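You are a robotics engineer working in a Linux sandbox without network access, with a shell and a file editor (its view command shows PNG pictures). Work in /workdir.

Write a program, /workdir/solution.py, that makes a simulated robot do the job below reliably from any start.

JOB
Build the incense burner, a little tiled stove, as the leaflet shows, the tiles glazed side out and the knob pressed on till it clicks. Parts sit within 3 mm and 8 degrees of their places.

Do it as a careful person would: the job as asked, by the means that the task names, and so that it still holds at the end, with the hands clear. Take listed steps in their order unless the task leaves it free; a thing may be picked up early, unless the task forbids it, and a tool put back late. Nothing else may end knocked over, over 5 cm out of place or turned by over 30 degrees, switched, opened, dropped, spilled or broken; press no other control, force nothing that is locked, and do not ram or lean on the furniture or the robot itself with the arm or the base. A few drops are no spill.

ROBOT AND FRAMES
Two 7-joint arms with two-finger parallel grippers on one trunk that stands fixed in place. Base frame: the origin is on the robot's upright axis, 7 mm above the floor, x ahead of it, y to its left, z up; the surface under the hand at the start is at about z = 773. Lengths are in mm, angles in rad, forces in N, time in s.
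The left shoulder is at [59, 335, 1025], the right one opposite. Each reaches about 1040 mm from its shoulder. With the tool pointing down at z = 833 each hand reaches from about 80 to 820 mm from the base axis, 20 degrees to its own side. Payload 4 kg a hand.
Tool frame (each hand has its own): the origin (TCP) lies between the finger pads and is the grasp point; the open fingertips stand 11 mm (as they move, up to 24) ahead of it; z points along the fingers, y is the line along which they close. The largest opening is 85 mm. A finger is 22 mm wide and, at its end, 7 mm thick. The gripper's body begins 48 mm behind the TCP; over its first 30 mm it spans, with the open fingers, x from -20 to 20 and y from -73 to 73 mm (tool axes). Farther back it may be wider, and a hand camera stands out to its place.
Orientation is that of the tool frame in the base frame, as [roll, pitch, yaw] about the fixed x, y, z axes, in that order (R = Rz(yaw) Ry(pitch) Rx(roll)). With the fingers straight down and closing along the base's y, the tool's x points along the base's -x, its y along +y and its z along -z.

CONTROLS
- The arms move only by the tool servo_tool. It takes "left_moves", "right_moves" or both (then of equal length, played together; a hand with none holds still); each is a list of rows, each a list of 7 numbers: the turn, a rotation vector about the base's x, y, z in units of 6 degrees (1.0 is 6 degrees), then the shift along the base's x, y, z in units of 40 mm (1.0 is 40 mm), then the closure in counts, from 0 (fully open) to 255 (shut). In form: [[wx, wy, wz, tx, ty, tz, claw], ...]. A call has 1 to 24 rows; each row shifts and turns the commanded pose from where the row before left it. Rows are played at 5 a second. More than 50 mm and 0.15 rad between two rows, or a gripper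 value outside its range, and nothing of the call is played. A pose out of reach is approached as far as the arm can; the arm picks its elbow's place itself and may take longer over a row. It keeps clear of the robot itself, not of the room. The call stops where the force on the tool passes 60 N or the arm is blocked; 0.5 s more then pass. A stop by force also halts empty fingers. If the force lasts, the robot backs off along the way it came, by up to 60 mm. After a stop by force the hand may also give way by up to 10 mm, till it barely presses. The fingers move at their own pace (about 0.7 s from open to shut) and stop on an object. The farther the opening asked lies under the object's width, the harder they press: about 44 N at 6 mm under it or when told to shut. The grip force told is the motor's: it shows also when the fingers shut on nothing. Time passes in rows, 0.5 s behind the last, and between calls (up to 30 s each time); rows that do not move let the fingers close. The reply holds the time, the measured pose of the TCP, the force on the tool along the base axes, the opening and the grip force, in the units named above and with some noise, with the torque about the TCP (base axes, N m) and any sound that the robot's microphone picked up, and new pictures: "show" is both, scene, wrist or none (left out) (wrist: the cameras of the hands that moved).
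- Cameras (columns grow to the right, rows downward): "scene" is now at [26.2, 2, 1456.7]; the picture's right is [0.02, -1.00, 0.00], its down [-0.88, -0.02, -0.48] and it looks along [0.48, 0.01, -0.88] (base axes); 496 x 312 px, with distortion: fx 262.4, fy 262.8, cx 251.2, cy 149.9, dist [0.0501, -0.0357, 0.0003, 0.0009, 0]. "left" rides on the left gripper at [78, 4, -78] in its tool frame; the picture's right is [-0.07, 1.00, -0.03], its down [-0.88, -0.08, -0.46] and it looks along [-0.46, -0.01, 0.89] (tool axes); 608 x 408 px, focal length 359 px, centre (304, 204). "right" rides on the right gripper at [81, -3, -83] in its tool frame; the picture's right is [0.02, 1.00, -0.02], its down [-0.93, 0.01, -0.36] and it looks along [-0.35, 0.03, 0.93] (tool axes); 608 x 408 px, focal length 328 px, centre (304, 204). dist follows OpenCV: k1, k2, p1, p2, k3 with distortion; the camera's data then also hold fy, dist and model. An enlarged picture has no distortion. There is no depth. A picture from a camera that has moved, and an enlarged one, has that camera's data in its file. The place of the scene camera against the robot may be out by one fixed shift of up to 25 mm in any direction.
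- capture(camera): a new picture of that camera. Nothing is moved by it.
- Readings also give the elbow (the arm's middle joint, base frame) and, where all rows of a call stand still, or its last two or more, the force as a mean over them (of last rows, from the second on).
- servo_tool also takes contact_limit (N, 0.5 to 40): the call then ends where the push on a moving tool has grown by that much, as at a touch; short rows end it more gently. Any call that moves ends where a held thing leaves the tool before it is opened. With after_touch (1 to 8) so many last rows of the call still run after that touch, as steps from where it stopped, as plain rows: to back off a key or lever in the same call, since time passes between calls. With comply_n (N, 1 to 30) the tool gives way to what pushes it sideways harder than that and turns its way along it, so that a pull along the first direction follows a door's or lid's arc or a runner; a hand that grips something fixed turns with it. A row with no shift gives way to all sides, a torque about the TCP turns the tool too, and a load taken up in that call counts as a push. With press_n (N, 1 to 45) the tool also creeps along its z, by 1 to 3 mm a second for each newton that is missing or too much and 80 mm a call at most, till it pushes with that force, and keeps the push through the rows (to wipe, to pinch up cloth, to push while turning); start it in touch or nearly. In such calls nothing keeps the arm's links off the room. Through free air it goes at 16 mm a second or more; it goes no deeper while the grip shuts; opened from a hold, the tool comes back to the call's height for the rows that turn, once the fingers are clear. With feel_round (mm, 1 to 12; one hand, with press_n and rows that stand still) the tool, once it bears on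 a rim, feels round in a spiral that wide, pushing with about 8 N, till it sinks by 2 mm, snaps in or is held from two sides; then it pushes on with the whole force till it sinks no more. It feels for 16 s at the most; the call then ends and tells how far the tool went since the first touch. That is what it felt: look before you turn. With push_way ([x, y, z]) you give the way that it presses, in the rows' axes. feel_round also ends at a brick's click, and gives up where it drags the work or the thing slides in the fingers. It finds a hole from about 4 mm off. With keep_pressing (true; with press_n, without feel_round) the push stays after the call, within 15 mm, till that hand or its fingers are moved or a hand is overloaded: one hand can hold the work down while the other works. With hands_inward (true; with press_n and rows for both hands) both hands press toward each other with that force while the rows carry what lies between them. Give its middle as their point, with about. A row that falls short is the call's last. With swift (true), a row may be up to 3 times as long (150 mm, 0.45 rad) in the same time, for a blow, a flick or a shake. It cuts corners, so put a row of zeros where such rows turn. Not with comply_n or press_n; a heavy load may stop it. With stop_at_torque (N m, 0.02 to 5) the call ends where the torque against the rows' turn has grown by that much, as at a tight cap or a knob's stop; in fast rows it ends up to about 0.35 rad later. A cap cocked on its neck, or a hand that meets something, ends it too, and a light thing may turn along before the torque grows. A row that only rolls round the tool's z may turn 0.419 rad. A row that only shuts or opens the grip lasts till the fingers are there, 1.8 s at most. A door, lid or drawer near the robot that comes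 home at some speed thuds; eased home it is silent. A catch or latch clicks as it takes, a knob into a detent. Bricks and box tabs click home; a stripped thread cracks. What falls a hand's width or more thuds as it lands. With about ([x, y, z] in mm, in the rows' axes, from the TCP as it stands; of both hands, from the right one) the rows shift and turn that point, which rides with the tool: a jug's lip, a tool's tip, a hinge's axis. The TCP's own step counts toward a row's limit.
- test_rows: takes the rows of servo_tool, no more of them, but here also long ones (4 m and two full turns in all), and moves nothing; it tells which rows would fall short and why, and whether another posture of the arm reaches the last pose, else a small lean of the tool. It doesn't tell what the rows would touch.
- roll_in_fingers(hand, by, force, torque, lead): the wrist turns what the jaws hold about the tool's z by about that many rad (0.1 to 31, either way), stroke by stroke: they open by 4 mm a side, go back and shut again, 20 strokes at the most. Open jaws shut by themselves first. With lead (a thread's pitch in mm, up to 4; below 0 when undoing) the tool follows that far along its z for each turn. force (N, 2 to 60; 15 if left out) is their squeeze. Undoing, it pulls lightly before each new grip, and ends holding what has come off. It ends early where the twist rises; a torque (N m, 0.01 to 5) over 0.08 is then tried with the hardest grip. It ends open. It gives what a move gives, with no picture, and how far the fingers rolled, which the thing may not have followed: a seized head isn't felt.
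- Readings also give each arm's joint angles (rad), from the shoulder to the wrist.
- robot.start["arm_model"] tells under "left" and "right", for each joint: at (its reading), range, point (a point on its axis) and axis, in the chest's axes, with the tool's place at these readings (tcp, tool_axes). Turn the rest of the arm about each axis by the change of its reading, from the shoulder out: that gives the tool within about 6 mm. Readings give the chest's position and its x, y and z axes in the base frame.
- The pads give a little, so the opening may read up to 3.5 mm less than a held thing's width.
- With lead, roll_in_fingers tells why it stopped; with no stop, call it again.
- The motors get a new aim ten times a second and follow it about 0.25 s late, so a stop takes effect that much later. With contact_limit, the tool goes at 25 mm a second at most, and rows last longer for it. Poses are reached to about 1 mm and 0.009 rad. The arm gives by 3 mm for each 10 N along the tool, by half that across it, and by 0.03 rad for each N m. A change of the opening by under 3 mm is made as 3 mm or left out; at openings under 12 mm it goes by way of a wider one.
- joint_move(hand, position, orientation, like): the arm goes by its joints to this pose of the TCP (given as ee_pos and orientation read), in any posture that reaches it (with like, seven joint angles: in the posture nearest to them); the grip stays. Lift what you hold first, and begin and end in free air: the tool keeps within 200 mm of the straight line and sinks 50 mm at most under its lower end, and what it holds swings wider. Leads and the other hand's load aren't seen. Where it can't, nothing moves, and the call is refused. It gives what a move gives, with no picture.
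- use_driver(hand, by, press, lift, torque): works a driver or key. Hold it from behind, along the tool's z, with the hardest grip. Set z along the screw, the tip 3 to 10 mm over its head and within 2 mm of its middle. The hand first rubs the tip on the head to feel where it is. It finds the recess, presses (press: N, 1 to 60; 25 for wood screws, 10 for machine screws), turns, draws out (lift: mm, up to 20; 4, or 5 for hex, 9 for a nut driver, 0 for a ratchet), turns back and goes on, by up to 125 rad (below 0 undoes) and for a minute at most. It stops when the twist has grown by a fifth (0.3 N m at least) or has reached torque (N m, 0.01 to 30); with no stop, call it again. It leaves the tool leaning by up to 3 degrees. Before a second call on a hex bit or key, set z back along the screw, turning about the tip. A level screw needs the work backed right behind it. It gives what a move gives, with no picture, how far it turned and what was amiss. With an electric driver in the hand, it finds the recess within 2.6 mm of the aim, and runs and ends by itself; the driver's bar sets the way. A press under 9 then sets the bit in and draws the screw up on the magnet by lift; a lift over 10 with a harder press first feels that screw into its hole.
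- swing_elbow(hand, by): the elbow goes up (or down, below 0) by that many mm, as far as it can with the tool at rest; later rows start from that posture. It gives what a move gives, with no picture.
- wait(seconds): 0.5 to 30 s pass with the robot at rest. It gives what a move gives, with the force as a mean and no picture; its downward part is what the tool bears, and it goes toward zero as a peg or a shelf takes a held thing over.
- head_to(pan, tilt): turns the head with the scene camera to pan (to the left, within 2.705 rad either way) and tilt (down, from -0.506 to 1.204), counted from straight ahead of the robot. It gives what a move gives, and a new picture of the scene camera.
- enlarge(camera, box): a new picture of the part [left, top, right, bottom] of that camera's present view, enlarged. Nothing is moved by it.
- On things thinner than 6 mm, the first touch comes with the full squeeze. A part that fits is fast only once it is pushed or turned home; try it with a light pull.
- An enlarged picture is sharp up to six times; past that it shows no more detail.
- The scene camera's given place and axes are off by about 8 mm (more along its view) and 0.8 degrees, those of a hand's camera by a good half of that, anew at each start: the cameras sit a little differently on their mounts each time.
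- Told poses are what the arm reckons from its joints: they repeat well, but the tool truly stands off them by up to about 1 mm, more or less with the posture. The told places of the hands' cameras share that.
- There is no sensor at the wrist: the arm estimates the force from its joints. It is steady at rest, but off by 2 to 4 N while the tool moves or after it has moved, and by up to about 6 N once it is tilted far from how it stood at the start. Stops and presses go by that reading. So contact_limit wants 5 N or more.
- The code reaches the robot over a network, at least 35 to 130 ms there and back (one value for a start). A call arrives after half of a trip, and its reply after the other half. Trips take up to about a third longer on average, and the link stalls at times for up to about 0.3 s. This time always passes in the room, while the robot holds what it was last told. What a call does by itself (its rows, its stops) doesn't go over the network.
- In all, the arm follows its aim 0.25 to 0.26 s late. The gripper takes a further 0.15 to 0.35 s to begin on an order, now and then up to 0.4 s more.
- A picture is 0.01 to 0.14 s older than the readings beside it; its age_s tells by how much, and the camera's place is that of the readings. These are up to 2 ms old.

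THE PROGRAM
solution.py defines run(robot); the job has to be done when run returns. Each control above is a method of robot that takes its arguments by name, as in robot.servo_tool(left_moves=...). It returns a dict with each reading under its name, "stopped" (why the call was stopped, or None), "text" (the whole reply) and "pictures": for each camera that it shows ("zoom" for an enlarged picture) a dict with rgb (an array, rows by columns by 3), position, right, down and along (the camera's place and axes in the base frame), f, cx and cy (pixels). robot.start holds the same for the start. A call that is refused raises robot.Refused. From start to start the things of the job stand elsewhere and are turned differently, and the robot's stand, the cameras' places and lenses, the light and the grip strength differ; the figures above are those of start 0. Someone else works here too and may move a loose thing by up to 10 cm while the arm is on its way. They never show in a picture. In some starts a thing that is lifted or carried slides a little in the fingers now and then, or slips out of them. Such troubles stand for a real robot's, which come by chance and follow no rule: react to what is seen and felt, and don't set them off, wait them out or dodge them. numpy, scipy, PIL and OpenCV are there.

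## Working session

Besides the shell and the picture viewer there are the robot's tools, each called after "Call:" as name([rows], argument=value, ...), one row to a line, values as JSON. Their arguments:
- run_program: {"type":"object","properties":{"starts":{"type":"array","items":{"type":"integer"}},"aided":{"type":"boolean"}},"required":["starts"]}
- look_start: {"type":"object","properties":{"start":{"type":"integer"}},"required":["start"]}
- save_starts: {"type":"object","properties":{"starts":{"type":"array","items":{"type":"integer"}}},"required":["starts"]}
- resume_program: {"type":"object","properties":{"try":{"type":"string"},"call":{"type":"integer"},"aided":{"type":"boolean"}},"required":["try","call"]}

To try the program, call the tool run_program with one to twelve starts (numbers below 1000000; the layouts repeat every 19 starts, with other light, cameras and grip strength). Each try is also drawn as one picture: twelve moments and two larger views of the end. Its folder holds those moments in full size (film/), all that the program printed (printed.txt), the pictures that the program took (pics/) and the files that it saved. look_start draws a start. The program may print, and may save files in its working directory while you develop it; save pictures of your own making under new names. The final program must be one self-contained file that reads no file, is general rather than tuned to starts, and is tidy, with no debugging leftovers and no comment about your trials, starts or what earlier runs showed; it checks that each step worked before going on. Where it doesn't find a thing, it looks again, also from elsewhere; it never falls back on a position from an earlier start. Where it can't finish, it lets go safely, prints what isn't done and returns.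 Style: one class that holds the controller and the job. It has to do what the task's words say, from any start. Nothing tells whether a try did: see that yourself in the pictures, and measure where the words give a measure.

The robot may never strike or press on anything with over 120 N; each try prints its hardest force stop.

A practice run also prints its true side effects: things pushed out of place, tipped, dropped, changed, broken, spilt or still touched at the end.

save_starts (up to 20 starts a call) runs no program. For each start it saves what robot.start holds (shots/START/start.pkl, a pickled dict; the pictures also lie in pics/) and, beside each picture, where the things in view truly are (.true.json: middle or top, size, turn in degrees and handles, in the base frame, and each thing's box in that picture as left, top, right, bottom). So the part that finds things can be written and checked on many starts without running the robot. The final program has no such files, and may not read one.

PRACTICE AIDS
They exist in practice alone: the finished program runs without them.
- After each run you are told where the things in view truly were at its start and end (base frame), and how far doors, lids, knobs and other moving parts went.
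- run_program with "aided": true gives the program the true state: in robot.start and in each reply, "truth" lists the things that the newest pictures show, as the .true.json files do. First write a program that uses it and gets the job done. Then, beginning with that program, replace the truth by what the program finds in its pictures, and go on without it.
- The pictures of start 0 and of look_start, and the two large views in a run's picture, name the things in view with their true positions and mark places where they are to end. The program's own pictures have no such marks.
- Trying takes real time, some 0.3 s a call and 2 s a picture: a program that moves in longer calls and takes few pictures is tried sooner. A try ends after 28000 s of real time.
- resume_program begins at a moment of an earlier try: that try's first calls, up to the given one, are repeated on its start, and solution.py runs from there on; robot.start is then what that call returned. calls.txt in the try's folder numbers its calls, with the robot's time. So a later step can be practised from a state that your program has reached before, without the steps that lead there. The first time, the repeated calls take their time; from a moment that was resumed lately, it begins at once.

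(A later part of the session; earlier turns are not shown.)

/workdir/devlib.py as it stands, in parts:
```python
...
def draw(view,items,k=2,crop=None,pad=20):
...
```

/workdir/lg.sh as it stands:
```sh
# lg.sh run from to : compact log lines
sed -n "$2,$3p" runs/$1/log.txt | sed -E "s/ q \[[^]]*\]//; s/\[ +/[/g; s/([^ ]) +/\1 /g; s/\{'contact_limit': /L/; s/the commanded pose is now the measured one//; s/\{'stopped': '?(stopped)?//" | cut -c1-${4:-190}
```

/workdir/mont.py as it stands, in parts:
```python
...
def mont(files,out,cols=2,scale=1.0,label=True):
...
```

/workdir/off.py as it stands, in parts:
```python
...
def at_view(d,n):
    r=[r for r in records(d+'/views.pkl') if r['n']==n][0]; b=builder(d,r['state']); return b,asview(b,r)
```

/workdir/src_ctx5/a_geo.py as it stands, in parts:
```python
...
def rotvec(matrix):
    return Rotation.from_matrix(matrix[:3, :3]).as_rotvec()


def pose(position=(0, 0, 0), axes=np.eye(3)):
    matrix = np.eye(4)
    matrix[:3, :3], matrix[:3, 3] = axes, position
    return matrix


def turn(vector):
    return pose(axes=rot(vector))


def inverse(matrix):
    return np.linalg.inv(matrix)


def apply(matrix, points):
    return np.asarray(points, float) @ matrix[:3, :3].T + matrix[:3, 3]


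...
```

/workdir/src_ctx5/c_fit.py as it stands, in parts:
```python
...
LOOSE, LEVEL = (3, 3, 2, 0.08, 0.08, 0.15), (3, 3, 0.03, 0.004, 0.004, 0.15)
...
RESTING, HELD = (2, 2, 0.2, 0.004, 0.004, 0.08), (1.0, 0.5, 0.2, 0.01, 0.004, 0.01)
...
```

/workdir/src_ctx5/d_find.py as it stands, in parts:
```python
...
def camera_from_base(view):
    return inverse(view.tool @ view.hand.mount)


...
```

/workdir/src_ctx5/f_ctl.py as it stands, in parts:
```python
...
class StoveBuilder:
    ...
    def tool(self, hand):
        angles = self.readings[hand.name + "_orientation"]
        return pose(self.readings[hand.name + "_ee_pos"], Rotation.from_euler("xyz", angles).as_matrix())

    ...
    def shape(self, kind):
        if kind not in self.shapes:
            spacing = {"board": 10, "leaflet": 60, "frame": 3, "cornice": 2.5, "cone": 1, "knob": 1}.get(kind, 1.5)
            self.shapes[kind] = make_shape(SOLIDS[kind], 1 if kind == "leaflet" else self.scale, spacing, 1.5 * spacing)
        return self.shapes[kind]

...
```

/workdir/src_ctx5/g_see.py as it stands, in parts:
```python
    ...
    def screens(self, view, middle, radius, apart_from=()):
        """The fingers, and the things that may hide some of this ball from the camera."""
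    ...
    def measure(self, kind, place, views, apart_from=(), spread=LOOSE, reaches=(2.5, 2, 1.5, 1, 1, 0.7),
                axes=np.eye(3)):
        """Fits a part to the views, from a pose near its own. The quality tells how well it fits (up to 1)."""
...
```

View /workdir/tmp/a.png

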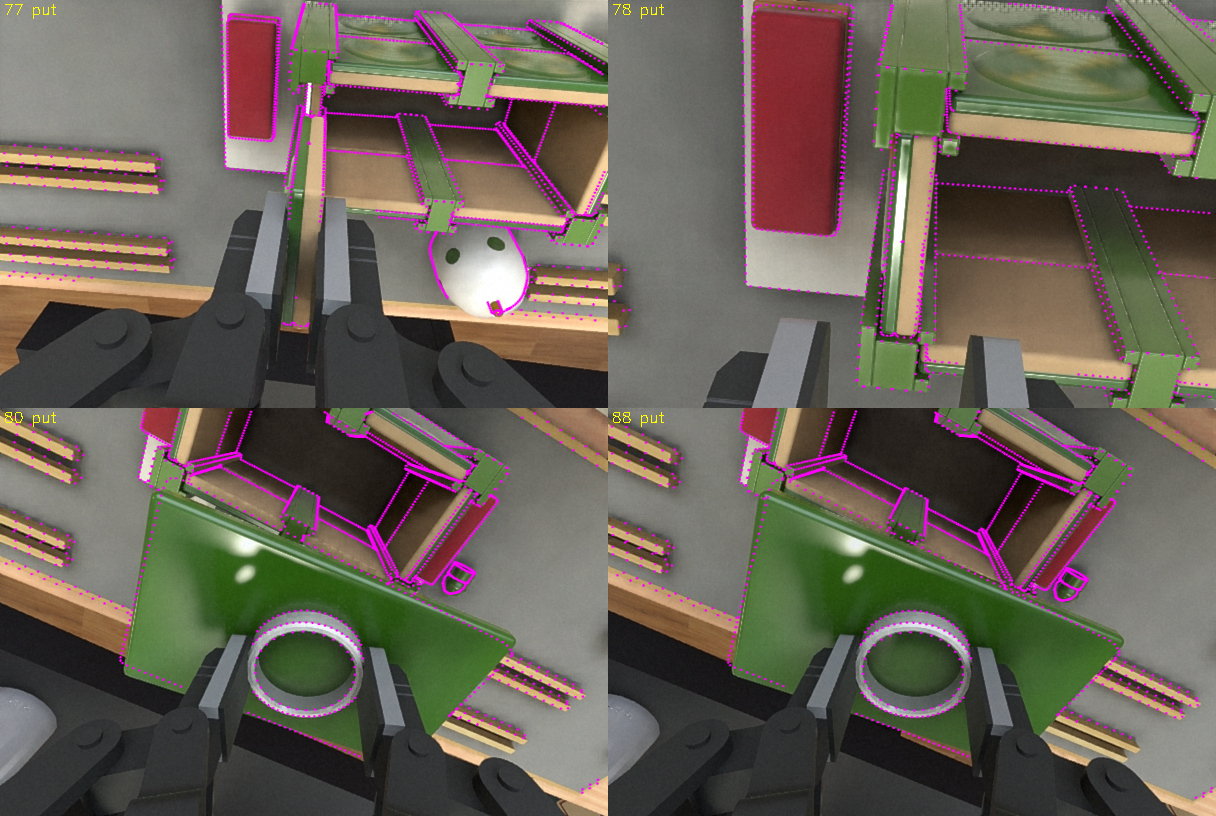

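```bash
cd /workdir && cat vw.py off.py; cat src/c_fit.py; sed -n 1,110p src/g_see.py
```

```text
from off import *
# vw.py run n n n : views with the believed models drawn
def pic(d,r,k=1.0):
    b=builder(d,r['state']); v=asview(b,r); items=[]
    for t in b.things:
        if t.kind=='leaflet': continue
        P=v.tool@v.hand.grip if t is v.hand.load else t.pose; sh=b.shape(t.kind)
        items.append((sh,camera_from_base(v)@P,b.screens(v,apply(P,sh.middle),sh.radius,[t])))
    im=draw(v,items,k*608/v.rgb.shape[1]); cv2.putText(im,f"{r['n']} {r['tag']}",(3,14),0,.5,(0,255,255)); return im
if __name__=='__main__':
    ims=[]
    for a in sys.argv[1:]:
        if '_' in a: d='runs/'+a; R={r['n']:r for r in records(d+'/views.pkl')}
        else: ims.append(pic(d,R[int(a)]))
    mont(ims,'tmp/a.png',3 if len(ims)!=4 else 2)
from devlib import *
import time,sys
exec(''.join(open(f).read() for f in sorted(glob.glob('/workdir/src/*.py'))))
Setback=RuntimeError
KIND={'model bench':'bench','stove tile':'tile','fire door tile':'tile','stove cornice':'cornice','incense dish':'dish','incense cone':'cone','stove dome':'dome','dome knob':'knob'}
def setup(s,tags=['survey']):
    c=pickle.load(open('tmp/cal.pkl','rb'))[s]; d=f'runs/009_start{s}'
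    b=StoveBuilder(Record(start=pickle.load(open(d+'/start.pkl','rb'))))
    for h in b.hands: h.mount=c[h.name]
    V,_=loadviews(d,tags,{h.name:h for h in b.hands}); b.scale=c['scale']
    b.frame=b.add_thing('frame',c['F']); b.board=b.add_thing('board',c['B2']); b.add_thing('leaflet',c['B2'])
    return b,V
def show(b,kind,P,V,n=2,size=200,apart=()):
    sh=b.shape(kind); m=apply(P,sh.middle); R=[]
    for v in V:
        sc=b.screens(v,m,sh.radius,apart); k=len(visible_edges(v,sh,camera_from_base(v)@P,sc))
        if k>5: R.append((k,v,sc))
    R.sort(key=lambda r:-r[0])
    return [draw(v,[(sh,camera_from_base(v)@P,sc)],2,crop=size) for k,v,sc in R[:n]]
def records(f):
    R=[]
    with open(f,'rb') as o:
        while True:
            try: R.append(pickle.load(o))
            except EOFError: return R
def builder(d,state=None,cls=None):
    b=(cls or StoveBuilder)(Record(start=pickle.load(open(d+'/start.pkl','rb'))))
    vars(b).update(pickle.loads(state or records(d+'/states.pkl')[-1][1]))
    for h in b.hands:
        if not hasattr(h,'pads'): h.pads=np.zeros(3)
    for s in b.seats:
        if not hasattr(s,'part'): s.part=None
    return b
def asview(b,r):
    v=Record(**r); v.hand=[h for h in b.hands if h.name==r['hand']][0]; v.rgb=cv2.imdecode(r['jpg'],1)[:,:,::-1].copy()
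    v.tone=toned(v.rgb,len(v.rgb)>500); v.colours=None; return v
def at_view(d,n):
    r=[r for r in records(d+'/views.pkl') if r['n']==n][0]; b=builder(d,r['state']); return b,asview(b,r)


# ---------------------------------------------------------------- fitting models to pictures

# How freely a fit may shift (mm) and turn (rad) a part: at will, or only across a level top.
LOOSE, LEVEL = (3, 3, 2, 0.08, 0.08, 0.15), (3, 3, 0.03, 0.004, 0.004, 0.15)
# The same for a part that has been measured before, and, in the tool's axes, for one between the pads.
RESTING, HELD = (2, 2, 0.2, 0.004, 0.004, 0.08), (1.0, 0.5, 0.2, 0.01, 0.004, 0.01)


def pixels(view, points):
    """Picture coordinates of points that are given in the camera's frame."""
    return points[..., :2] / np.maximum(points[..., 2:], 1.0) * view.focal + view.centre


def sample(image, where, border=cv2.BORDER_REPLICATE):
    """The image's values at any array of picture coordinates."""
    flat = where.reshape(-1, 2).astype(np.float32)
    padded = np.zeros((len(flat) // 1024 + 1, 1024, 2), np.float32)
    padded.reshape(-1, 2)[:len(flat)] = flat
    values = cv2.remap(image, padded, None, cv2.INTER_LINEAR, borderMode=border)
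    return values.reshape((-1,) + image.shape[2:])[:len(flat)].reshape(where.shape[:-1] + image.shape[2:])


def in_picture(view, where, margin=3):
    height, width = view.rgb.shape[:2]
    return ((where > margin) & (where < (width - 1 - margin, height - 1 - margin))).all(-1)


def unobstructed(view, shape, to_camera, points, screens):
    """Which of a shape's points show; screens are other (shape, pose in the camera's frame, margin)."""
    seen = apply(to_camera, points)
    free = in_picture(view, pixels(view, seen)) & (seen[:, 2] > 20)
    free[free] = ~hidden_by(shape, inverse(to_camera)[:3, 3], points[free])
    for screen, place, margin in screens:
        back = inverse(place)
        free[free] = ~hidden_by(screen, back[:3, 3], apply(back, seen[free]), margin)
    return free


def visible_edges(view, shape, to_camera, screens, flatness=0.6):
    """Indices of the edge points that show as creases or outline."""
    to_eye = inverse(to_camera)[:3, 3] - shape.edge
    one, two = (to_eye * shape.one).sum(1) > 0, (to_eye * shape.two).sum(1) > 0
    index = np.flatnonzero((one ^ two) | (one & two & (shape.flatness < flatness)))
    return index[unobstructed(view, shape, to_camera, shape.edge[index], screens)]


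def edge_pixels(view, shape, to_camera, index):
    """Where the edge points fall in the picture, and the directions across the edges there."""
    where = pixels(view, apply(to_camera, shape.edge[index]))
    along = unit(pixels(view, apply(to_camera, shape.edge[index] + 0.1 * shape.along[index])) - where)
    return where, along[:, ::-1] * (1, -1)


def edge_strength(view, where, across):
    """How clearly the picture shows an edge across the given direction, from 0 to 1."""
    slope = norm(sample(view.tone, where + across) - sample(view.tone, where - across), axis=-1)
    sideways = across[..., ::-1] * (1, -1)
    other = norm(sample(view.tone, where + sideways) - sample(view.tone, where - sideways), axis=-1)
    return np.maximum(slope - other, 0) / (slope + 0.12)


def nearest_edges(view, where, across, reach):
    """Offsets to the likeliest picture edges within reach pixels, and their weights."""
    steps = np.arange(-np.ceil(reach) - 2, np.ceil(reach) + 3)
    line = where[:, None] + steps[:, None] * across[:, None]
    sideways = 1.5 * across[:, None, ::-1] * (1, -1)
    profile = sum(sample(view.tone, line + k * sideways) for k in (-1, 0, 1)) / 3
    slope = norm(profile[:, 2:] - profile[:, :-2], axis=2)
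    before, here, after = slope[:, :-2], slope[:, 1:-1], slope[:, 2:]
    clarity = here ** 2 / (here ** 2 + 0.05 ** 2) * ((here >= before) & (here > after) & (here > 0.015))
    best = np.arange(len(where)), (clarity * here ** 0.25 * np.exp(-(steps[2:-2] / reach) ** 2)).argmax(1)
    bend = np.minimum(before[best] - 2 * here[best] + after[best], -1e-6)
    offset = steps[2:-2][best[1]] + np.clip((before[best] - after[best]) / (2 * bend), -0.5, 0.5)
    return offset, clarity[best]


def fit_edges(sights, spread, reaches, start=None):
    """Finds the parameters that lay the models' edges on the pictures' edges.

    A sight is (view, shape, function from the parameters to the shape's pose in the camera's
    frame, screens). Spread is each parameter's prior deviation from zero, and reaches are the
    search widths in mm, round by round. Returns the parameters, their deviations and the share
    of each sight's edges that was found.
    """
    spread = np.asarray(spread, float)
    values = np.zeros(len(spread)) if start is None else np.array(start, float)
    found = np.zeros((len(sights), 2))
    indices = [None] * len(sights)
    for number, reach in enumerate(reaches):
        slopes, offsets, weights, widths = [np.zeros((0, len(spread)))], [[]], [[]], [[]]
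        for k, (view, shape, place, screens) in enumerate(sights):
            to_camera = place(values)
            if number % 2 == 0:
                indices[k] = visible_edges(view, shape, to_camera, screens)
            index = indices[k]
            found[k] = 0, len(index)
            if len(index) < 4:
                continue
            where, across = edge_pixels(view, shape, to_camera, index)
            per_mm = view.focal / np.median(apply(to_camera, shape.edge[index])[:, 2])
            width = np.clip(reach * per_mm, 1.6, 60)
            offset, weight = nearest_edges(view, where, across, width)
            found[k, 0] = (np.minimum(2 * weight, 1) * (abs(offset) < max(1.0, 0.45 * per_mm))).sum()
            moved = [pixels(view, apply(place(values + step), shape.edge[index])) for step in np.diag(spread * 1e-3)]
            slopes.append(((np.array(moved) - where) * across).sum(2).T * 1e3)
            offsets.append(offset)
            weights.append(0.1 * weight / (1 + (0.25 * per_mm) ** 2))
            widths.append(np.full(len(index), width))
        slope, offset, weight, width = (np.concatenate(a) for a in (slopes, offsets, weights, widths))
        step = np.zeros(len(spread))
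        for _ in range(4):
            trust = weight / (1 + ((offset - slope @ step) / (0.5 * width)) ** 2) ** 2
            normal = slope.T * trust @ slope + np.eye(len(spread))
            step = np.linalg.solve(normal, slope.T @ (trust * offset) - values / spread)
        values = values + step * spread
    return Record(values=values, deviation=np.sqrt(np.diag(inverse(normal))) * spread,
                  shares=found[:, 0] / np.maximum(found[:, 1], 1), count=found[:, 1].sum(),
                  share=found[:, 0].sum() / max(found[:, 1].sum(), 1))


def best_fit(fits):
    return max(fits, key=lambda fit: fit.quality)

    # ------------------------------------------------------------ measuring things

    def read_colours(self, view):
        """Sorts a view's pixels by colour, with the board as the grey card."""
        if view.colours is None:
            where = locate(view, apply(self.board.pose, lattice(np.arange(-115, 116, 5), np.arange(-425, 426, 5))))
            tones = sample(view.tone, where[in_picture(view, where)])
            if view.hand.grey is not None:
                change = 2 * np.log(tones / view.hand.grey)
                tones = tones[(np.ptp(change, axis=1) < 0.12) & (abs(change[:, 1]) < 0.4)]
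            if len(tones) > 250:
                view.hand.grey = np.median(tones, axis=0)
            height = (view.tool @ view.hand.mount)[2, 3] - self.board.pose[2, 3]
            view.colours = np.dstack([colour_maps(view, view.hand.grey), edge_maps(view, round(view.focal / height))])

    def screens(self, view, middle, radius, apart_from=()):
        """The fingers, and the things that may hide some of this ball from the camera."""
        camera = camera_from_base(view)
        way = unit(apply(camera, middle))
        screens = [finger_screen(view)]
        for thing in self.others(*apart_from):
            shape = self.shape(thing.kind)
            place = inverse(view.hand.mount) @ view.hand.grip if thing is view.hand.load else camera @ thing.pose
            if norm(np.cross(way, apply(place, shape.middle))) < shape.radius + radius:
                screens.append((shape, place, -0.3))
        return screens

    def measure(self, kind, place, views, apart_from=(), spread=LOOSE, reaches=(2.5, 2, 1.5, 1, 1, 0.7),
                axes=np.eye(3)):
        """Fits a part to the views, from a pose near its own. The quality tells how well it fits (up to 1)."""
        shape = self.shape(kind)
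        centred = place @ pose(shape.middle)

        def moved(change):
            return nudged(centred, np.r_[axes @ change[:3], axes @ change[3:]]) @ pose(-shape.middle)

        sights = [(view, shape, lambda change, camera=camera_from_base(view): camera @ moved(change),
                   self.screens(view, centred[:3, 3], shape.radius, apart_from))
                  for view in views if in_picture(view, locate(view, apply(place, shape.edge[::20]))).any()]
        fit = fit_edges(sights, spread, reaches)
        matches = [[0.0] * 4]
        for view, _, to_camera, screens in sights:
            self.read_colours(view)
            matches.append(colour_matches(view, shape, to_camera(fit.values), screens))
        fit.kind, fit.pose, fit.colour = kind, moved(fit.values), np.concatenate(matches).mean()
        fit.quality = fit.share * fit.count / (fit.count + 15) * fit.colour ** 0.4
        return fit

    def measure_level(self, thing, place, views, step=2.0):
        """Fits a thing that stands level, from this pose and from one step to each side of it."""
        fits = (self.measure(thing.kind, pose(step * side) @ place, views, [thing], LEVEL)
                for side in (0 * Z, *SIDES[:4]))
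        return max(fits, key=lambda fit: fit.share)

    def improve(self, fit, views, apart_from, enough):
        """Fits again from shifted and turned poses for as long as that helps."""
        shape = self.shape(fit.kind)
        angle = min(0.4, 8 / shape.radius)
        turns = [(shape.middle, angle * side) for side in SIDES] + [(shape.high * Z, 0.4 * side) for side in SIDES[:4]]
        if fit.kind == "tile" and abs(fit.pose[2, 2]) < 0.9:
            turns.append((shape.middle, Y * np.pi / 2))
        changes = [pose(pivot, rot(by)) @ pose(-pivot) for pivot, by in turns]
        changes += [pose(3.5 * side) for side in (0 * Z, *SIDES)]
        for _ in range(4):
            if fit.quality > enough:
                break
            best = best_fit(self.measure(fit.kind, fit.pose @ change, views, apart_from) for change in changes)
            gain, fit = best.quality - fit.quality, best
            if gain < 0.03:
                break
        return fit

    def overlaps(self, kind, place, other, margin=-1.5):
        """Whether a good share of a part's surface lies inside another thing, grown by the margin."""
        shape, other_shape = self.shape(kind), self.shape(other.kind)
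        if norm(apply(place, shape.middle) - self.middle(other)) > shape.radius + other_shape.radius:
            return False
        points = (shape.skin + margin * shape.normal)[::len(shape.skin) // 100 + 1]
        return (depths(other_shape, apply(inverse(other.pose) @ place, points)).min(1) < 0).mean() > 0.1

    def search(self, kind, views, count, middle, half, fallen=False):
        """The best fits of a kind of part, within half (along the board's x and y) of the middle, on that level."""
        shape, cell = self.shape(kind), 2.0 if self.shape(kind).radius < 40 else 3.5
        levels = (-9, -4.5, 0, 5, 10.5, 16) if fallen else (-9, -4.5, 0)
        centre = apply(inverse(self.board.pose), middle)
        xs, ys = (np.arange(centre[k] - half[k], centre[k] + half[k], cell) for k in (0, 1))
        points = apply(self.board.pose, [lattice(xs, ys, centre[2] + level) for level in levels])
        field = Record(points=points, cell=cell, remoteness=self.beyond(points, 8))
        for view in views:
            self.read_colours(view)
        known = [(apply(thing.pose, solid), own) for thing in self.others(self.board)
                 for solid, own in zip(self.shape(thing.kind).solids, self.shape(thing.kind).colours)]
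        guesses = []
        for up, colour in RESTS[kind] + FALLS[kind] * fallen:
            masks = [solid for solid, own in known if solid[:, 2].max() > middle[2] + (2 if own == colour else 20)]
            sights = [open_sight(view, masks) for view in views]
            period = PERIODS.get(kind) if abs(up[2]) == 1 else 2 * np.pi
            guesses += sightings(views, sights, shape, (up, colour), period, field)
        fits = []
        for _, place in sorted(guesses, key=lambda guess: -guess[0]):
            near = [fit for fit in fits if self.overlaps(kind, place, fit)]
            alike = [fit for fit in near if fit.pose[2, :3] @ place[2, :3] > 0.7]
            if len(alike) < 3 and all(fit.quality < 0.6 for fit in near) and len(fits) < 5 * count + 20:
                place = self.measure(kind, place, views, spread=LEVEL, reaches=(2, 2, 1.5, 1)).pose
                fits.append(self.measure(kind, place, views, reaches=(1.2, 1, 0.7, 0.7)))
        chosen = []
        for fit in sorted(fits, key=lambda fit: -fit.quality):
            taken = any(self.overlaps(kind, fit.pose, other, margin) for other in chosen for margin in (-1.5, 2.5))
            taken |= any(self.overlaps(kind, fit.pose, other, -3) for other in self.others(self.board))
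```

```bash
cd /workdir && cat > t61.py <<'E'
from off import *
np.set_printoptions(precision=2,suppress=True,linewidth=200)
d='runs/022_start80'
ims=[]
for n in (80,88):
    b,v=at_view(d,n); h=v.hand; P=v.tool@h.grip; sh=b.shape('cornice')
    f0=b.measure('cornice',P,[v],[h.load],HELD,(1.5,1,.7,.5),v.tool[:3,:3])
    print(n,'held',f0.share,f0.quality)
    best=None
    for ax in (X,Y):
      for a in (-.12,-.06,0,.06,.12):
        Q=v.tool@pose(15*Z)@turn(ax*a)@pose(-15*Z)@h.grip
        f=b.measure('cornice',Q,[v],[h.load],LOOSE,axes=v.tool[:3,:3])
        e=inverse(v.tool)@f.pose; 
        print(ax,a,round(f.share,2),round(f.quality,2),(e-h.grip)[:3,3],np.degrees(rotvec(e@inverse(h.grip))))
        if not best or f.share>best.share: best=f
    sc=b.screens(v,apply(P,sh.middle),sh.radius,[h.load])
    if n==80:
        ims+=[draw(v,[(sh,camera_from_base(v)@Q,sc)],1.6) for Q in (P,best.pose)]
mont(ims,'tmp/a.png',1)
E
python t61.py
```

```text
80 held 0.697301872671908 0.6278678876700337
[1. 0. 0.] -0.12 0.73 0.66 [-0.57  0.6   0.05] [-1.55 -0.89 -0.82]
[1. 0. 0.] -0.06 0.74 0.67 [-0.62  0.53  0.12] [-1.32 -0.94 -0.8 ]
[1. 0. 0.] 0 0.75 0.68 [-0.15 -0.24 -0.19] [ 0.6  -0.45 -0.4 ]
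[1. 0. 0.] 0.06 0.73 0.66 [-0.45 -0.37  0.06] [ 0.89 -0.64 -1.07]
[1. 0. 0.] 0.12 0.82 0.74 [ 0.04 -0.23 -0.42] [ 0.6  -0.23 -3.26]
[0. 1. 0.] -0.12 0.72 0.65 [-0.86 -0.17  0.38] [ 0.45 -1.22 -0.26]
[0. 1. 0.] -0.06 0.74 0.66 [-0.42 -0.21  0.02] [ 0.51 -0.74 -0.35]
[0. 1. 0.] 0 0.75 0.68 [-0.15 -0.24 -0.19] [ 0.6  -0.45 -0.4 ]
[0. 1. 0.] 0.06 0.73 0.66 [-0.27 -0.27 -0.07] [ 0.62 -0.42 -1.24]
[0. 1. 0.] 0.12 0.58 0.51 [ 3.56  0.94 -0.22] [-2.14  7.82 -0.52]
88 held 0.6616924738479872 0.5937093902057747
[1. 0. 0.] -0.12 0.64 0.57 [-0.58  0.75  0.28] [-1.88 -0.9   0.97]
[1. 0. 0.] -0.06 0.63 0.56 [-0.18  0.4   0.02] [-0.97 -0.48  0.07]
[1. 0. 0.] 0 0.96 0.87 [ 0.39  0.03 -0.47] [ 0.05  0.09 -3.76]
[1. 0. 0.] 0.06 0.96 0.88 [ 0.37  0.03 -0.45] [ 0.06  0.08 -3.77]
[1. 0. 0.] 0.12 0.96 0.87 [ 0.39  0.03 -0.47] [ 0.11  0.1  -3.74]
[0. 1. 0.] -0.12 0.68 0.61 [-1.96 -0.03  0.62] [ 0.14 -3.35 -2.15]
[0. 1. 0.] -0.06 0.78 0.7 [-0.45  0.08  0.24] [-0.06 -0.82 -2.58]
[0. 1. 0.] 0 0.96 0.87 [ 0.39  0.03 -0.47] [ 0.05  0.09 -3.76]
[0. 1. 0.] 0.06 0.96 0.88 [ 0.4   0.04 -0.46] [ 0.03  0.16 -3.77]
[0. 1. 0.] 0.12 0.96 0.88 [ 0.44  0.05 -0.48] [ 0.04  0.23 -3.75]
```

View /workdir/tmp/a.png

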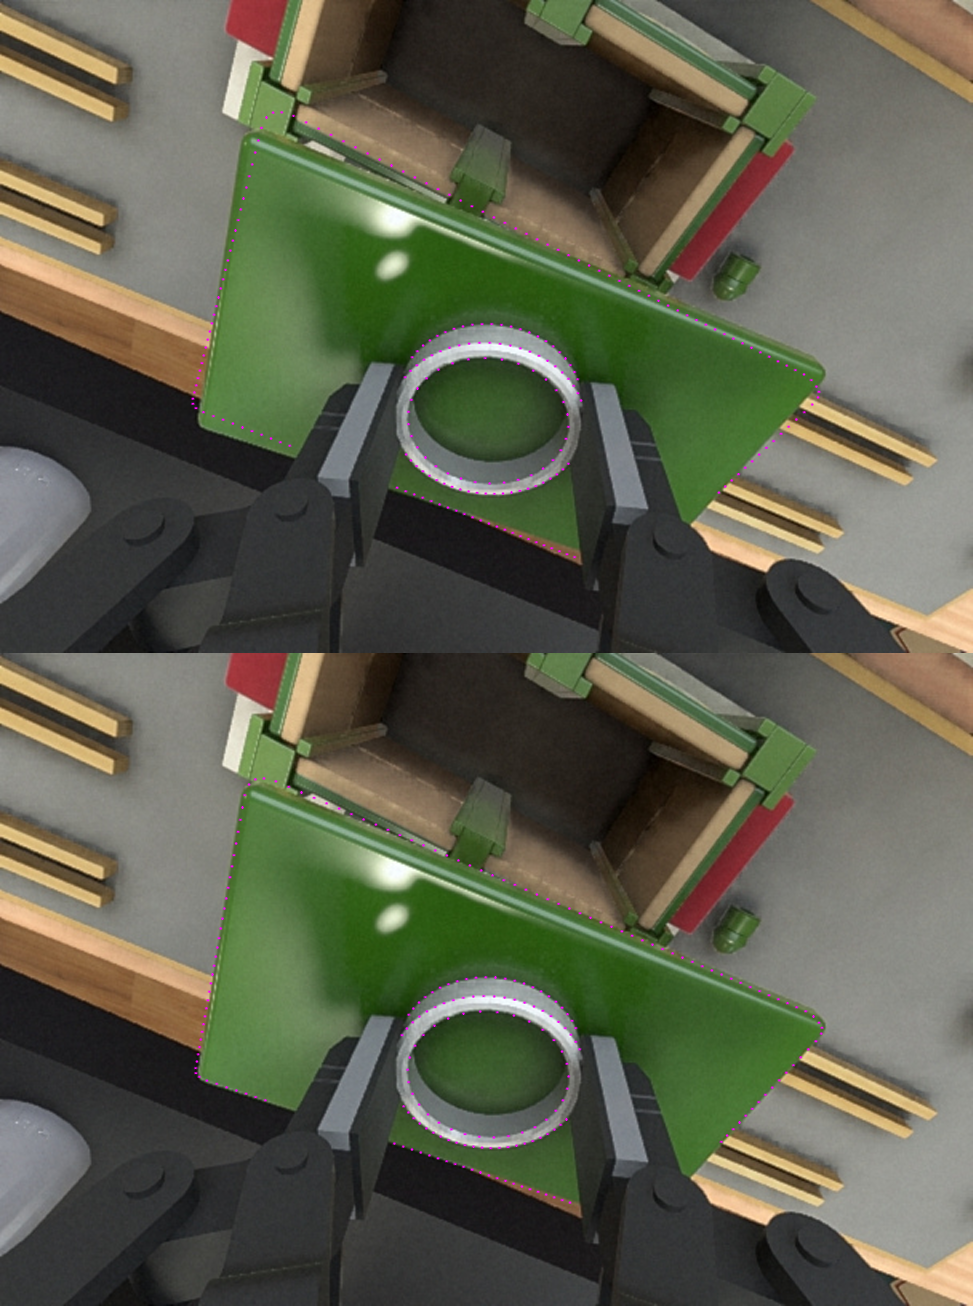

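```bash
cd /workdir && n=$(grep -n 'fill #.*cornice' runs/022_start103/log.txt | head -1 | cut -d: -f1); sed -n "$((n-14)),$((n+24))p" runs/022_start103/log.txt | grep -v '= measure' | sed -E 's/ +/ /g' | cut -c1-210; tail -32 runs/022_start103/calls.txt | head -14 | cut -c1-250
```

```text
 sight_load #360 <left> <>
 = sight_load 0.32 0.0s
 . l #361 3 [294.36 121.46 941.47] err [ 0.14 0.54 -0.67] F [0.4, -0.4, 1.2] gap 7.6 94.8 q [-1.5 -0.4 -1.5 2.2 -0.8 1. 1.9] t 607.3 {'contact_limit': 8} 
 . l #362 1 [294.36 121.46 941.47] err [ 0.04 0.34 -0.27] F [0.4, -0.4, 1.2] gap 7.6 94.4 q [-1.5 -0.4 -1.5 2.2 -0.8 1. 1.9] t 608.1 {'contact_limit': 8} 
 . l #364 29 [294.36 121.46 887.31] err [ 0.14 -0.16 8.79] F [-1.9, 0.4, 1.3] gap 7.6 94.3 q [-1.6 -0.4 -1.7 2.3 -1. 1. 2. ] t 614.7 {'contact_limit': 7} {'stopped': "stopped in row 3 (left hand): the force on 
 . l #365 1 [294.36 121.46 896.1 ] err [ 0.04 -0.16 0. ] F [-1.8, 0.5, 1.3] gap 7.6 94.5 q [-1.6 -0.4 -1.7 2.3 -1. 1. 2. ] t 615.5 
 . l #366 1 [294.36 121.46 896.1 ] err [ 0.04 -0.06 0. ] F [-2.1, 0.4, 0.4] gap 20.2 0.1 q [-1.6 -0.4 -1.7 2.3 -1. 1. 2. ] t 616.7 
 . l #367 5 [294.36 121.46 956.1 ] err [-0.16 0.44 0.8 ] F [0.1, 0.9, 0.4] gap 20.2 0.1 q [-1.4 -0.4 -1.5 2.2 -0.8 1.1 1.8] t 618.3 
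 view 66 put
fill #369 <cornice cornice>
 pick #369 <plan left <cornice [430.03 343.21 794.71] z[-0. -0. 1.] y8.9> to cornice cost 0.0 w42.6 gap55 [ 0. 0. 38.73] z[ 0. 0. -1.] y-67.5>
 . l #370 8 [430.03 343.21 893.44] err [-0.43 0.79 -0.54] F [-0.5, 0.5, 0.8] gap 54.7 0.1 q [-2.4 -0.7 -1.8 2. -0.8 1.1 1.9] t 621.9 
 view 67 pick
 . l #373 7 [429.79 343.63 833.36] err [-0.29 0.07 -0.66] F [-0.5, 0.2, 1.7] gap 54.7 0.1 q [-2.4 -0.8 -1.9 2. -0.9 1. 2. ] t 626.2 {'contact_limit': 8} 
 . l #374 1 [429.79 343.63 833.36] err [-0.49 -0.23 -0.46] F [-0.5, 0.3, 1.9] gap 41.0 91.7 q [-2.4 -0.8 -1.9 2. -0.9 1. 2. ] t 628.3 
 . l #375 5 [429.79 343.63 893.36] err [-0.29 -0.13 0.14] F [-0.7, 0.7, -1.3] gap 41.0 91.6 q [-2.4 -0.7 -1.8 2. -0.8 1.1 1.9] t 629.9 
 put #375 <left> <cornice cornice>
 . l #376 8 [ 386.5 533.9 1054.7] err [-0.3 -0.3 -0.4] F [-0.4, -0.4, -0.6] gap 41.0 90.9 q [-2.9 -0.4 -1.9 1.6 -0.4 1.4 2.8] t 632.1 
recover #377
 set_down #378 <left>
 !! set_down there is no room to put down the cornice
 !! recover there is no room to put down the cornice
recover #378
 set_down #379 <left>
 !! set_down there is no room to put down the cornice
 !! recover there is no room to put down the cornice
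recover #379
 set_down #380 <left>
 !! set_down there is no room to put down the cornice
 !! recover there is no room to put down the cornice
361 607.3 s servo_tool
362 608.1 s servo_tool
363 613.5 s servo_tool
364 614.7 s servo_tool
365 615.5 s servo_tool
366 616.7 s servo_tool
367 618.3 s servo_tool
368 619.4 s wait
369 619.5 s enlarge
370 621.9 s servo_tool
371 623.0 s wait
372 623.1 s enlarge
373 626.2 s servo_tool
374 628.3 s servo_tool
```

```bash
cd /workdir && n=$(grep -n 'fill #.*dome' runs/022_start83/log.txt | head -1 | cut -d: -f1); sh lg.sh 022_start83 $n $((n+50)) 260
```

```text
fill #436 <dome dome>
 pick #436 <plan right <dome [624.94 -211.73 784.61] z[0. -0. 1.] y2.0> to dome cost 0.5 w53.2 gap65 [1.82 0. 29.36] z[-0.14 0. -0.99] y180.0>
   . l #437 21 [394.2 526.5 1054.9] err [-0.6 -0.9 0.6] F [0.1, -0.8, 0.5] gap 25.2 0.0 t 729.7 
   . r #439 26 [621.97 -201.98 873.39] err [1.43 1.18 0.81] F [0.8, 0.1, 0.8] gap 65.2 0.0 t 736.2 
   view 77 pick
  = measure <fit dome q0.73 s0.95 c0.62 n184 v[-0.4 0.35 0.05 -0. 0. 0. ] [624.55 -211.41 784.66] z[0. 0. 1.] y107.1> 0.0s
  = measure <fit dome q0.73 s0.95 c0.62 n184 v[-2.3 -0.23 0.05 -0. 0. 0. ] [624.57 -211.41 784.66] z[0. 0. 1.] y107.1> 0.0s
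  = measure <fit dome q0.74 s0.96 c0.62 n184 v[1.52 0.89 0.05 -0. -0. -0.02] [624.57 -211.46 784.67] z[-0. 0. 1.] y105.7> 0.0s
  = measure <fit dome q0.74 s0.96 c0.62 n185 v[0.02 0. 0.04 -0. -0. -0.01] [624.59 -211.48 784.7 ] z[-0. 0. 1.] y105.1> 0.0s
   . r #442 8 [624.08 -209.56 814.06] err [1.42 -0.34 -0.26] F [2.1, -0.5, 1.0] gap 65.2 0.0 t 740.4 L8} 
   . r #443 1 [624.08 -209.56 814.06] err [0.42 0.56 -0.26] F [2.2, -1.0, 0.7] gap 65.2 0.1 t 741.1 L8} 
   . r #444 1 [624.08 -209.56 814.06] err [0.42 0.56 0.04] F [2.3, -1.1, 0.8] gap 52.8 80.7 t 743.0 
   . r #445 5 [624.08 -209.56 874.06] err [0.12 0.56 1.04] F [3.2, 0.7, -3.5] gap 52.8 80.8 t 744.6 
  vent_angle #445 <right>
    view 78 vent_angle
  = vent_angle 0.42 0.0s
 put #447 <right> <dome dome>
  lose #448 <dome [624.59 -211.48 784.7 ] z[-0. 0. 1.] y105.1> [618.5 -184.5 955.9]
   . r #448 22 [538.3 137.91 972.21] err [80.2 -322.41 -16.31] F [2.9, -1.3, 0.3] gap 36.4 1.8 t 747.3  in row 5 (right hand): the held thing left the tool; ', 'heard': 'thud', 'stopped in row 5 (right hand)': 'the held thing left the tool; the commanded pose 
  !! put the dome slipped from the right hand
 !! fill the dome slipped from the right hand
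recover #448
fill #449 <dome dome>
 find_again #449 <dome> [539.75 139.78 888.89] z[0. -0. 1.] y78.8
   . r #450 22 [621.69 -181.77 980.53] err [1.11 -0.73 0.87] F [2.8, -0.9, -1.3] gap 85.2 0.0 t 753.4 
   view 79 find_again
   . r #456 7 [586.9 -275.28 955.38] err [0.8 -1.12 0.82] F [-0.4, 0.5, -1.3] gap 85.2 0.0 t 756.7 
   view 80 find_again
   . r #462 7 [660. -274.4 953.72] err [1.4 -0.3 0.68] F [-0.3, -1.3, -2.3] gap 85.2 0.1 t 760.0 
   view 81 find_again
  = measure <fit dome q0.00 s0.00 c0.00 n0 v[0. 0. 0. 0. 0. 0.] [539.75 139.78 888.89] z[0. -0. 1.] y78.8> 0.0s
  = search [] 0.9s
  = search [] 4.6s
  = search [] 0.0s
   . r #468 11 [390.2 -535.3 1054.9] err [0.6 -0.8 0.7] F [4.2, 2.2, 0.1] gap 85.2 0.0 t 769.7 
   . l #469 8 [537.19 317.7 1016.26] err [-0.49 -1.3 0.14] F [-0.4, -0.4, -1.4] gap 85.2 0.1 t 771.9 
   view 82 find_again
   . l #475 7 [396.54 277.48 1015.13] err [-0.44 -1.18 0.37] F [-2.2, -0.3, 0.7] gap 85.2 0.0 t 775.2 
   view 83 find_again
   . l #481 6 [390.52 477.39 1015.06] err [-0.62 -0.59 0.24] F [-1.3, 0.0, 0.8] gap 85.2 0.1 t 778.5 
   view 84 find_again
   . l #487 7 [532.38 477.63 1016.21] err [-0.48 -1.43 -0.41] F [-0.8, -0.6, -0.7] gap 85.2 0.1 t 781.9 
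   view 85 find_again
   . l #493 5 [457.15 620.61 1025.82] err [-1.35 -1.11 0.08] F [-0.7, 0.0, 0.1] gap 85.2 0.0 t 784.8 
   view 86 find_again
   . l #499 6 [394.2 526.5 1054.9] err [-0.9 -0.9 0.2] F [0.2, -1.9, 0.6] gap 85.2 0.1 t 788.0 
   . r #500 15 [550.55 -11.98 1013.98] err [1.65 -1.52 1.62] F [0.0, 0.4, 0.0] gap 85.2 0.1 t 792.3 
   view 87 find_again
   . r #506 7 [405.81 27.38 1015.59] err [0.89 -1.08 1.31] F [0.5, -1.6, -1.7] gap 85.2 0.0 t 795.8 
   view 88 find_again
   . r #512 6 [411.82 -172.53 1015.66] err [0.98 -0.07 0.24] F [2.2, -0.8, 0.4] gap 85.2 0.1 t 799.8 
```

View /workdir/runs/022_start83/film.png

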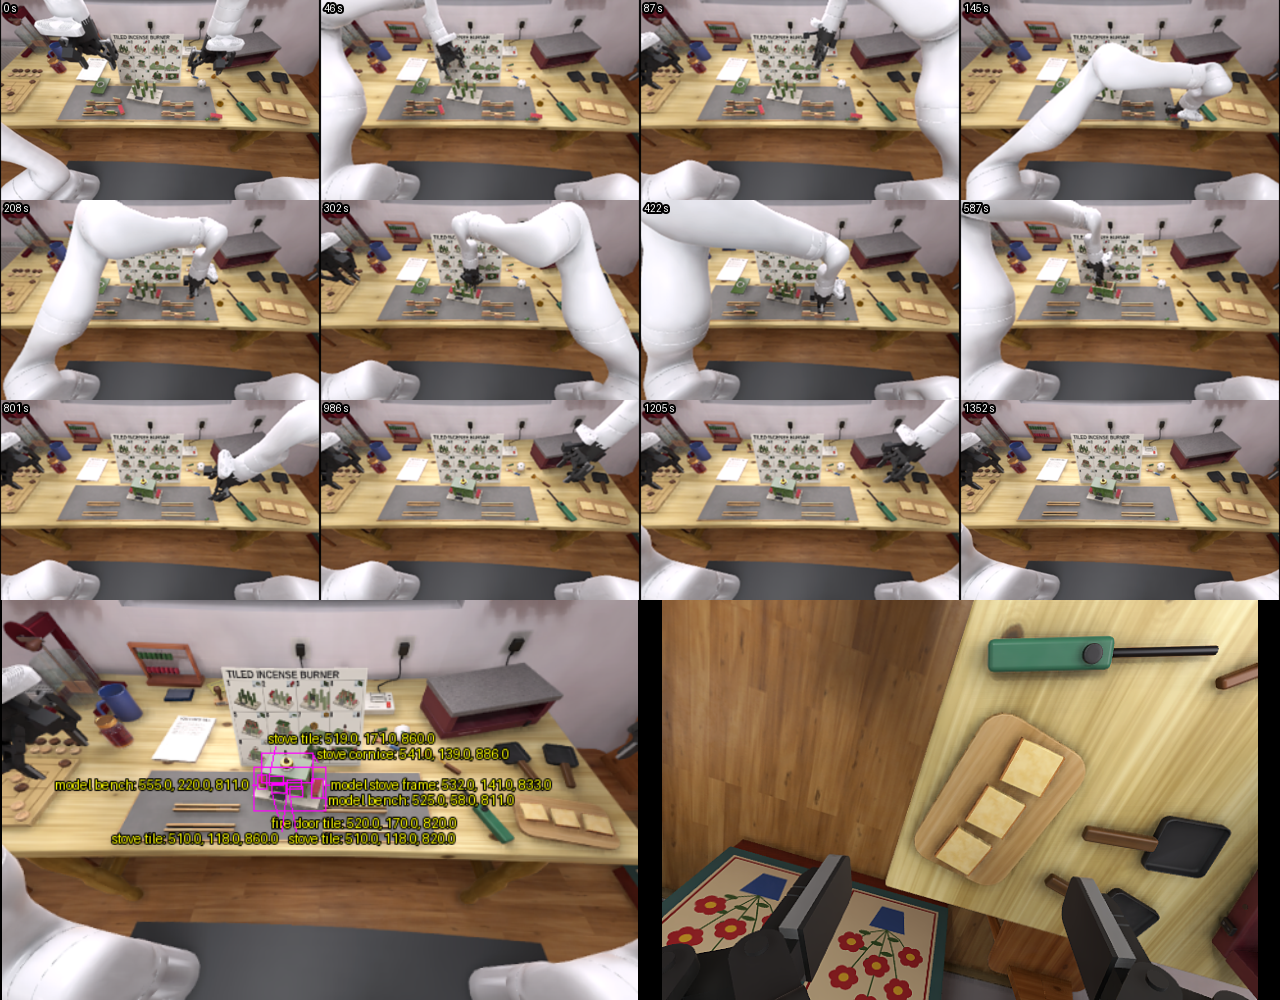

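```bash
cd /workdir; sed -n 110,318p src/g_see.py
```

```text
            taken |= any(self.overlaps(kind, fit.pose, other, -3) for other in self.others(self.board))
            if not taken and len(chosen) < count + 2:
                fit = self.improve(fit, views, (), 0.85 if fallen else 0.6)
                flat = self.measure(kind, self.levelled(kind, fit.pose, 10), views, spread=LEVEL)
                chosen.append(flat if flat.quality > max(fit.quality - 0.08, 0.5) else fit)
        for fit in chosen:
            fit.quality -= self.beyond(self.middle(fit)) / 1000
        return [fit for fit in sorted(chosen, key=lambda fit: -fit.quality) if fit.quality > 0.44][:count]

    # ------------------------------------------------------------ getting to know the scene

    def spot_frame(self, hand, near):
        """Finds the frame roughly from high above, looking from other sides if need be."""
        for dx, dy, spin in ((0, 0, 0.7), (-60, 60, 1.6), (60, -60, 1.2), (-40, -150, 0.7), (0, 180, 1.2)):
            self.face(hand, near + (dx, dy, 0), 430, hand.side * spin, 0.2)
            view = self.wide_view(hand)
            place, likeness = match_frame(view, near + (dx, dy, 0), 180, np.radians(np.arange(0, 360, 5)))
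            if likeness > 0.65:
                return place, view
        raise RuntimeError("the frame is not in sight")

    def calibrate(self):
        """Measures the frame, the kit's size and where the cameras truly sit, from views all round the frame."""
        self.things, self.board, self.scale, self.shapes = [], None, 1.0, {}
        rough, view = self.spot_frame(self.hands[1], AHEAD)
        self.frame = self.add_thing("frame", rough)
        self.add_thing("leaflet", pose(rough[:3, 3] - 60 * X))
        views = [view]
        for hand in self.hands[::-1]:
            for distance, spin, pitch, roll in ((260, 0.3, -0.25, 0), (230, 0.8, 0.45, 0), (330, 1.57, -0.2, 0.4),
                                                (350, 1.7, 0.35, -0.2), (210, 2.9, 0.15, 0)):
                self.face(hand, self.middle(self.frame), distance, hand.side * spin, pitch, hand.side * roll)
                views.append(self.wide_view(hand))
        self.fit_cameras(views, rough)
        self.board = self.add_thing("board", pose(self.frame.pose[:3, 3] - 20 * X))
        beside = self.scale * lattice(np.arange(-150, 151, 6), np.arange(-105, 106, 6), 1).reshape(-1, 3)
        beside = apply(self.frame.pose, beside[depths(self.shape("frame"), beside).min(1) > 15])
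        beside = beside[abs(beside[:, 0] - self.board.pose[0, 3]) < 70]
        for hand in self.hands:
            tones = [sample(view.tone, locate(view, beside)) for view in views if view.hand is hand]
            hand.grey = np.median(np.vstack(tones), axis=0)

    def fit_cameras(self, views, rough):
        """Fits the frame's pose and size, and each hand's camera mount and the offset of its pads, to the views."""
        spread = np.array([20, 20, 20, 1e-4, 1e-4, 0.1, 0.03] + [5, 5, 5, 0.01, 0.01, 0.01, 0.7, 0.7, 0.05] * 2)

        def own(hand, values):
            return values[7:16] if hand.side > 0 else values[16:]

        def to_camera(view, values):
            mount = nudged(view.hand.told_mount, own(view.hand, values))
            return inverse(view.tool @ mount) @ nudged(rough, values) @ np.diag([1 + values[6]] * 3 + [1])

        def pads_to_camera(hand, values):
            return inverse(nudged(hand.told_mount, own(hand, values))) @ pose(own(hand, values)[6:])

        def misfit(shares):
            seen = [pixels(view, apply(to_camera(view, shares * spread), marks)) for view in views]
            return np.r_[shares, np.subtract(seen, matched).ravel() / 4]

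        marks, yaws = [(-40, 0, BASE_TOP), (40, 0, BASE_TOP)], heading(rough[:3, 0]) + np.radians([-4, -2, 0, 2, 4])
        matched = [locate(view, apply(match_frame(view, rough[:3, 3], 35, yaws)[0], marks)) for view in views]
        start = least_squares(misfit, np.zeros(len(spread)), loss="soft_l1").x * spread
        sights = [(view, self.shape("frame"), partial(to_camera, view), [finger_screen(view, 8)]) for view in views]
        fit = fit_edges(sights, spread, (6, 5, 4, 4, 3, 3, 2, 2, 1.5, 1, 0.7, 0.7), start)
        if np.sort(fit.shares)[1] < 0.45 or abs(fit.values[6]) > 0.12:
            raise RuntimeError("the views of the frame do not agree")
        pads = make_shape(PAD_FACES, spacing=0.7)
        sights += [(view, pads, partial(pads_to_camera, view.hand), []) for view in views]
        values = fit_edges(sights, spread, (2.5, 2, 1.5, 1, 1, 0.7, 0.5), fit.values).values
        for hand in self.hands:
            hand.mount, hand.pads = nudged(hand.told_mount, own(hand, values)), own(hand, values)[6:]
        self.frame.pose, self.scale, self.shapes = nudged(rough, values), 1 + values[6], {}

    def sweep(self):
        """Fine views of the whole board and the table around it."""
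        views = []
        for hand in self.hands:
            for across, roll in ((130, -0.3), (90, 0.3), (290, 0.3), (290, -0.3), (430, 0)):
                target = apply(self.board.pose, (-15, hand.side * across, 0))
                self.face(hand, target, 350, hand.side * 1.57, 0.3, hand.side * roll)
                views.append(self.wide_view(hand, fine=True))
                self.read_colours(views[-1])
        return views

    def survey(self):
        """Finds the board and the loose parts."""
        self.things, self.missing = [thing for thing in self.things if thing.kind not in KIT], []
        views = self.sweep()
        place, likeness = match_board(views, self.scale, self.frame.pose[:3, 3])
        if likeness < 0.4:
            raise RuntimeError("the board is not in sight")
        place = self.measure_level(self.board, place, views, 3).pose
        for thing in self.loose("board", "leaflet"):
            thing.pose = place
        for kind, count in KIT.items():
            half = 200, 480 if kind == "tile" else 570
            fits = self.search(kind, views, count, apply(self.board.pose, 30 * X), half)
            for fit in fits:
                self.add_thing(kind, fit.pose)
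            self.missing += [Record(kind=kind, near=None) for _ in range(count - len(fits))]
        self.tell_door(views)

    def tell_door(self, views):
        """Marks the tile whose glazed face shows a dark plate in these views as the fire door."""
        plate = self.scale * lattice(np.arange(-12, 13, 2), np.arange(22, 31, 2), -4.3).reshape(-1, 3)[:, (0, 2, 1)]
        for tile in self.loose("tile"):
            for view in views:
                to_camera = camera_from_base(view) @ tile.pose
                if unit(inverse(to_camera)[:3, 3])[1] < -0.2:
                    screens = self.screens(view, self.middle(tile), 30, [tile])
                    points = apply(tile.pose, plate[unobstructed(view, self.shape("tile"), to_camera, plate, screens)])
                    tile.plate += look_up(view, locate(view, points), DARK).sum(), len(points)
        door = max(self.loose("tile"), key=lambda tile: tile.plate[0] / (tile.plate[1] + 10), default=None)
        if door and door.plate[0] > 0.5 * (door.plate[1] + 20):
            door.kind = "door"

    def seek_door(self):
        """Looks at the glazed faces, those seen least first, until the fire door shows."""
        for tile in sorted(self.loose("tile"), key=lambda tile: tile.plate[1]):
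            if self.loose("door"):
                break
            hand = self.nearer_hand(self.middle(tile))
            self.face(hand, self.middle(tile), 200, heading(tile.pose[:3, 1]), -0.15)
            view = self.wide_view(hand, fine=True)
            self.read_colours(view)
            self.tell_door([view])

    def nearer_hand(self, point):
        """The nearer hand, or the free one."""
        return min(self.hands, key=lambda hand: norm(point - hand.shoulder) + 1000 * bool(hand.load))

    def look_around(self, hand, point, distance):
        """Views of a place from three sides."""
        views = []
        for spin, pitch, roll in ((1.57, 0.05, 0), (1.3, 0.5, 0.3), (1.8, 0.5, -0.3)):
            self.face(hand, point, distance, hand.side * spin, pitch, hand.side * roll)
            views.append(self.wide_view(hand, fine=True))
        return views

    def lose(self, thing, near):
        """Forgets where a thing is, and notes near which point to look for it."""
        self.things = self.others(thing)
        self.missing.append(Record(kind=thing.kind, near=np.r_[near[:2], self.board.pose[2, 3]]))

    def review(self, near, views):
        """Measures the parts around a place anew, as a falling one may have hit them."""
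        for part in self.loose("door", *KIT):
            if norm(self.middle(part) - near) < 130:
                fit = self.improve(self.measure(part.kind, part.pose, views, [part]), views, [part], 0.55)
                if fit.quality > 0.5:
                    part.pose = fit.pose
                elif fit.count > 80:
                    self.lose(part, self.middle(part))

    def find_again(self, entry, seat_place):
        """Looks for a missing part where it was last seen, and then everywhere."""
        stove_top = apply(self.frame.pose, self.scale * np.array([0, STOVE_Y, POST_TOP - CORNICE_PLUG + CORNICE_TOP]))
        for near in [None] if entry.near is None else [entry.near, None]:
            if near is None:
                views, near, half = self.sweep(), apply(self.board.pose, 50 * X), (230, 590)
            else:
                views, half = self.look_around(self.nearer_hand(near), near, 300), (150, 150)
                self.review(near, views)
            fits = [fit for fit in [self.measure(entry.kind, seat_place, views)] if fit.quality > 0.5]
            fits += self.search(entry.kind, views, 1, near, half)
            for region in (near, half), (stove_top, (90, 90)):
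                if all(fit.quality < 0.6 for fit in fits):
                    fits += self.search(entry.kind, views, 1, *region, fallen=True)
            if fits:
                self.add_thing(entry.kind, best_fit(fits).pose)
                self.missing = [other for other in self.missing if other is not entry]
                return
        entry.near = None

    def move_stove(self, place):
        """Takes the frame, with all that is built into it, to stand at this place."""
        change = place @ inverse(self.frame.pose)
        for thing in self.things:
            if thing.built:
                thing.pose = change @ thing.pose

    def find_stove(self, views):
        """Measures anew where the stove stands."""
        before = self.frame.pose
        yaws = heading(before[:3, 0]) + np.radians(np.arange(-75, 76, 3))
        best = self.measure_level(self.frame, before, views)
        for view in views:
            if best.share < 0.6:
                start, _ = match_frame(view, before[:3, 3], 130, yaws)
                self.move_stove(start)
                fit = self.measure("frame", start, views, [self.frame], LEVEL, (6, 5, 4, 3, 2, 2, 1, 1))
                best = max(best, fit, key=lambda fit: fit.share)
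        self.move_stove(best.pose if best.share > 0.4 else before)
        if best.share <= 0.4:
            raise RuntimeError("the stove is not in sight")

    def inspect(self):
        """Looks the stove over; a bench or a loose top part that has left its seat is missing again."""
        views = self.look_around(min(self.hands, key=lambda hand: hand.parked), self.middle(self.frame), 370)
        self.find_stove(views)
        filled = [seat for seat in self.seats if seat.part]
        for seat in filled:
            if seat.kind == "bench" or seat is filled[-1] and seat.kind in LOOSE_FITTING:
                fit = self.measure_level(seat.part, seat.part.pose, views)
                if fit.quality < 0.3 and fit.count > 80:
                    self.lose(seat.part, self.middle(seat.part))
                    seat.part = None
        self.stove_in_doubt = False
```

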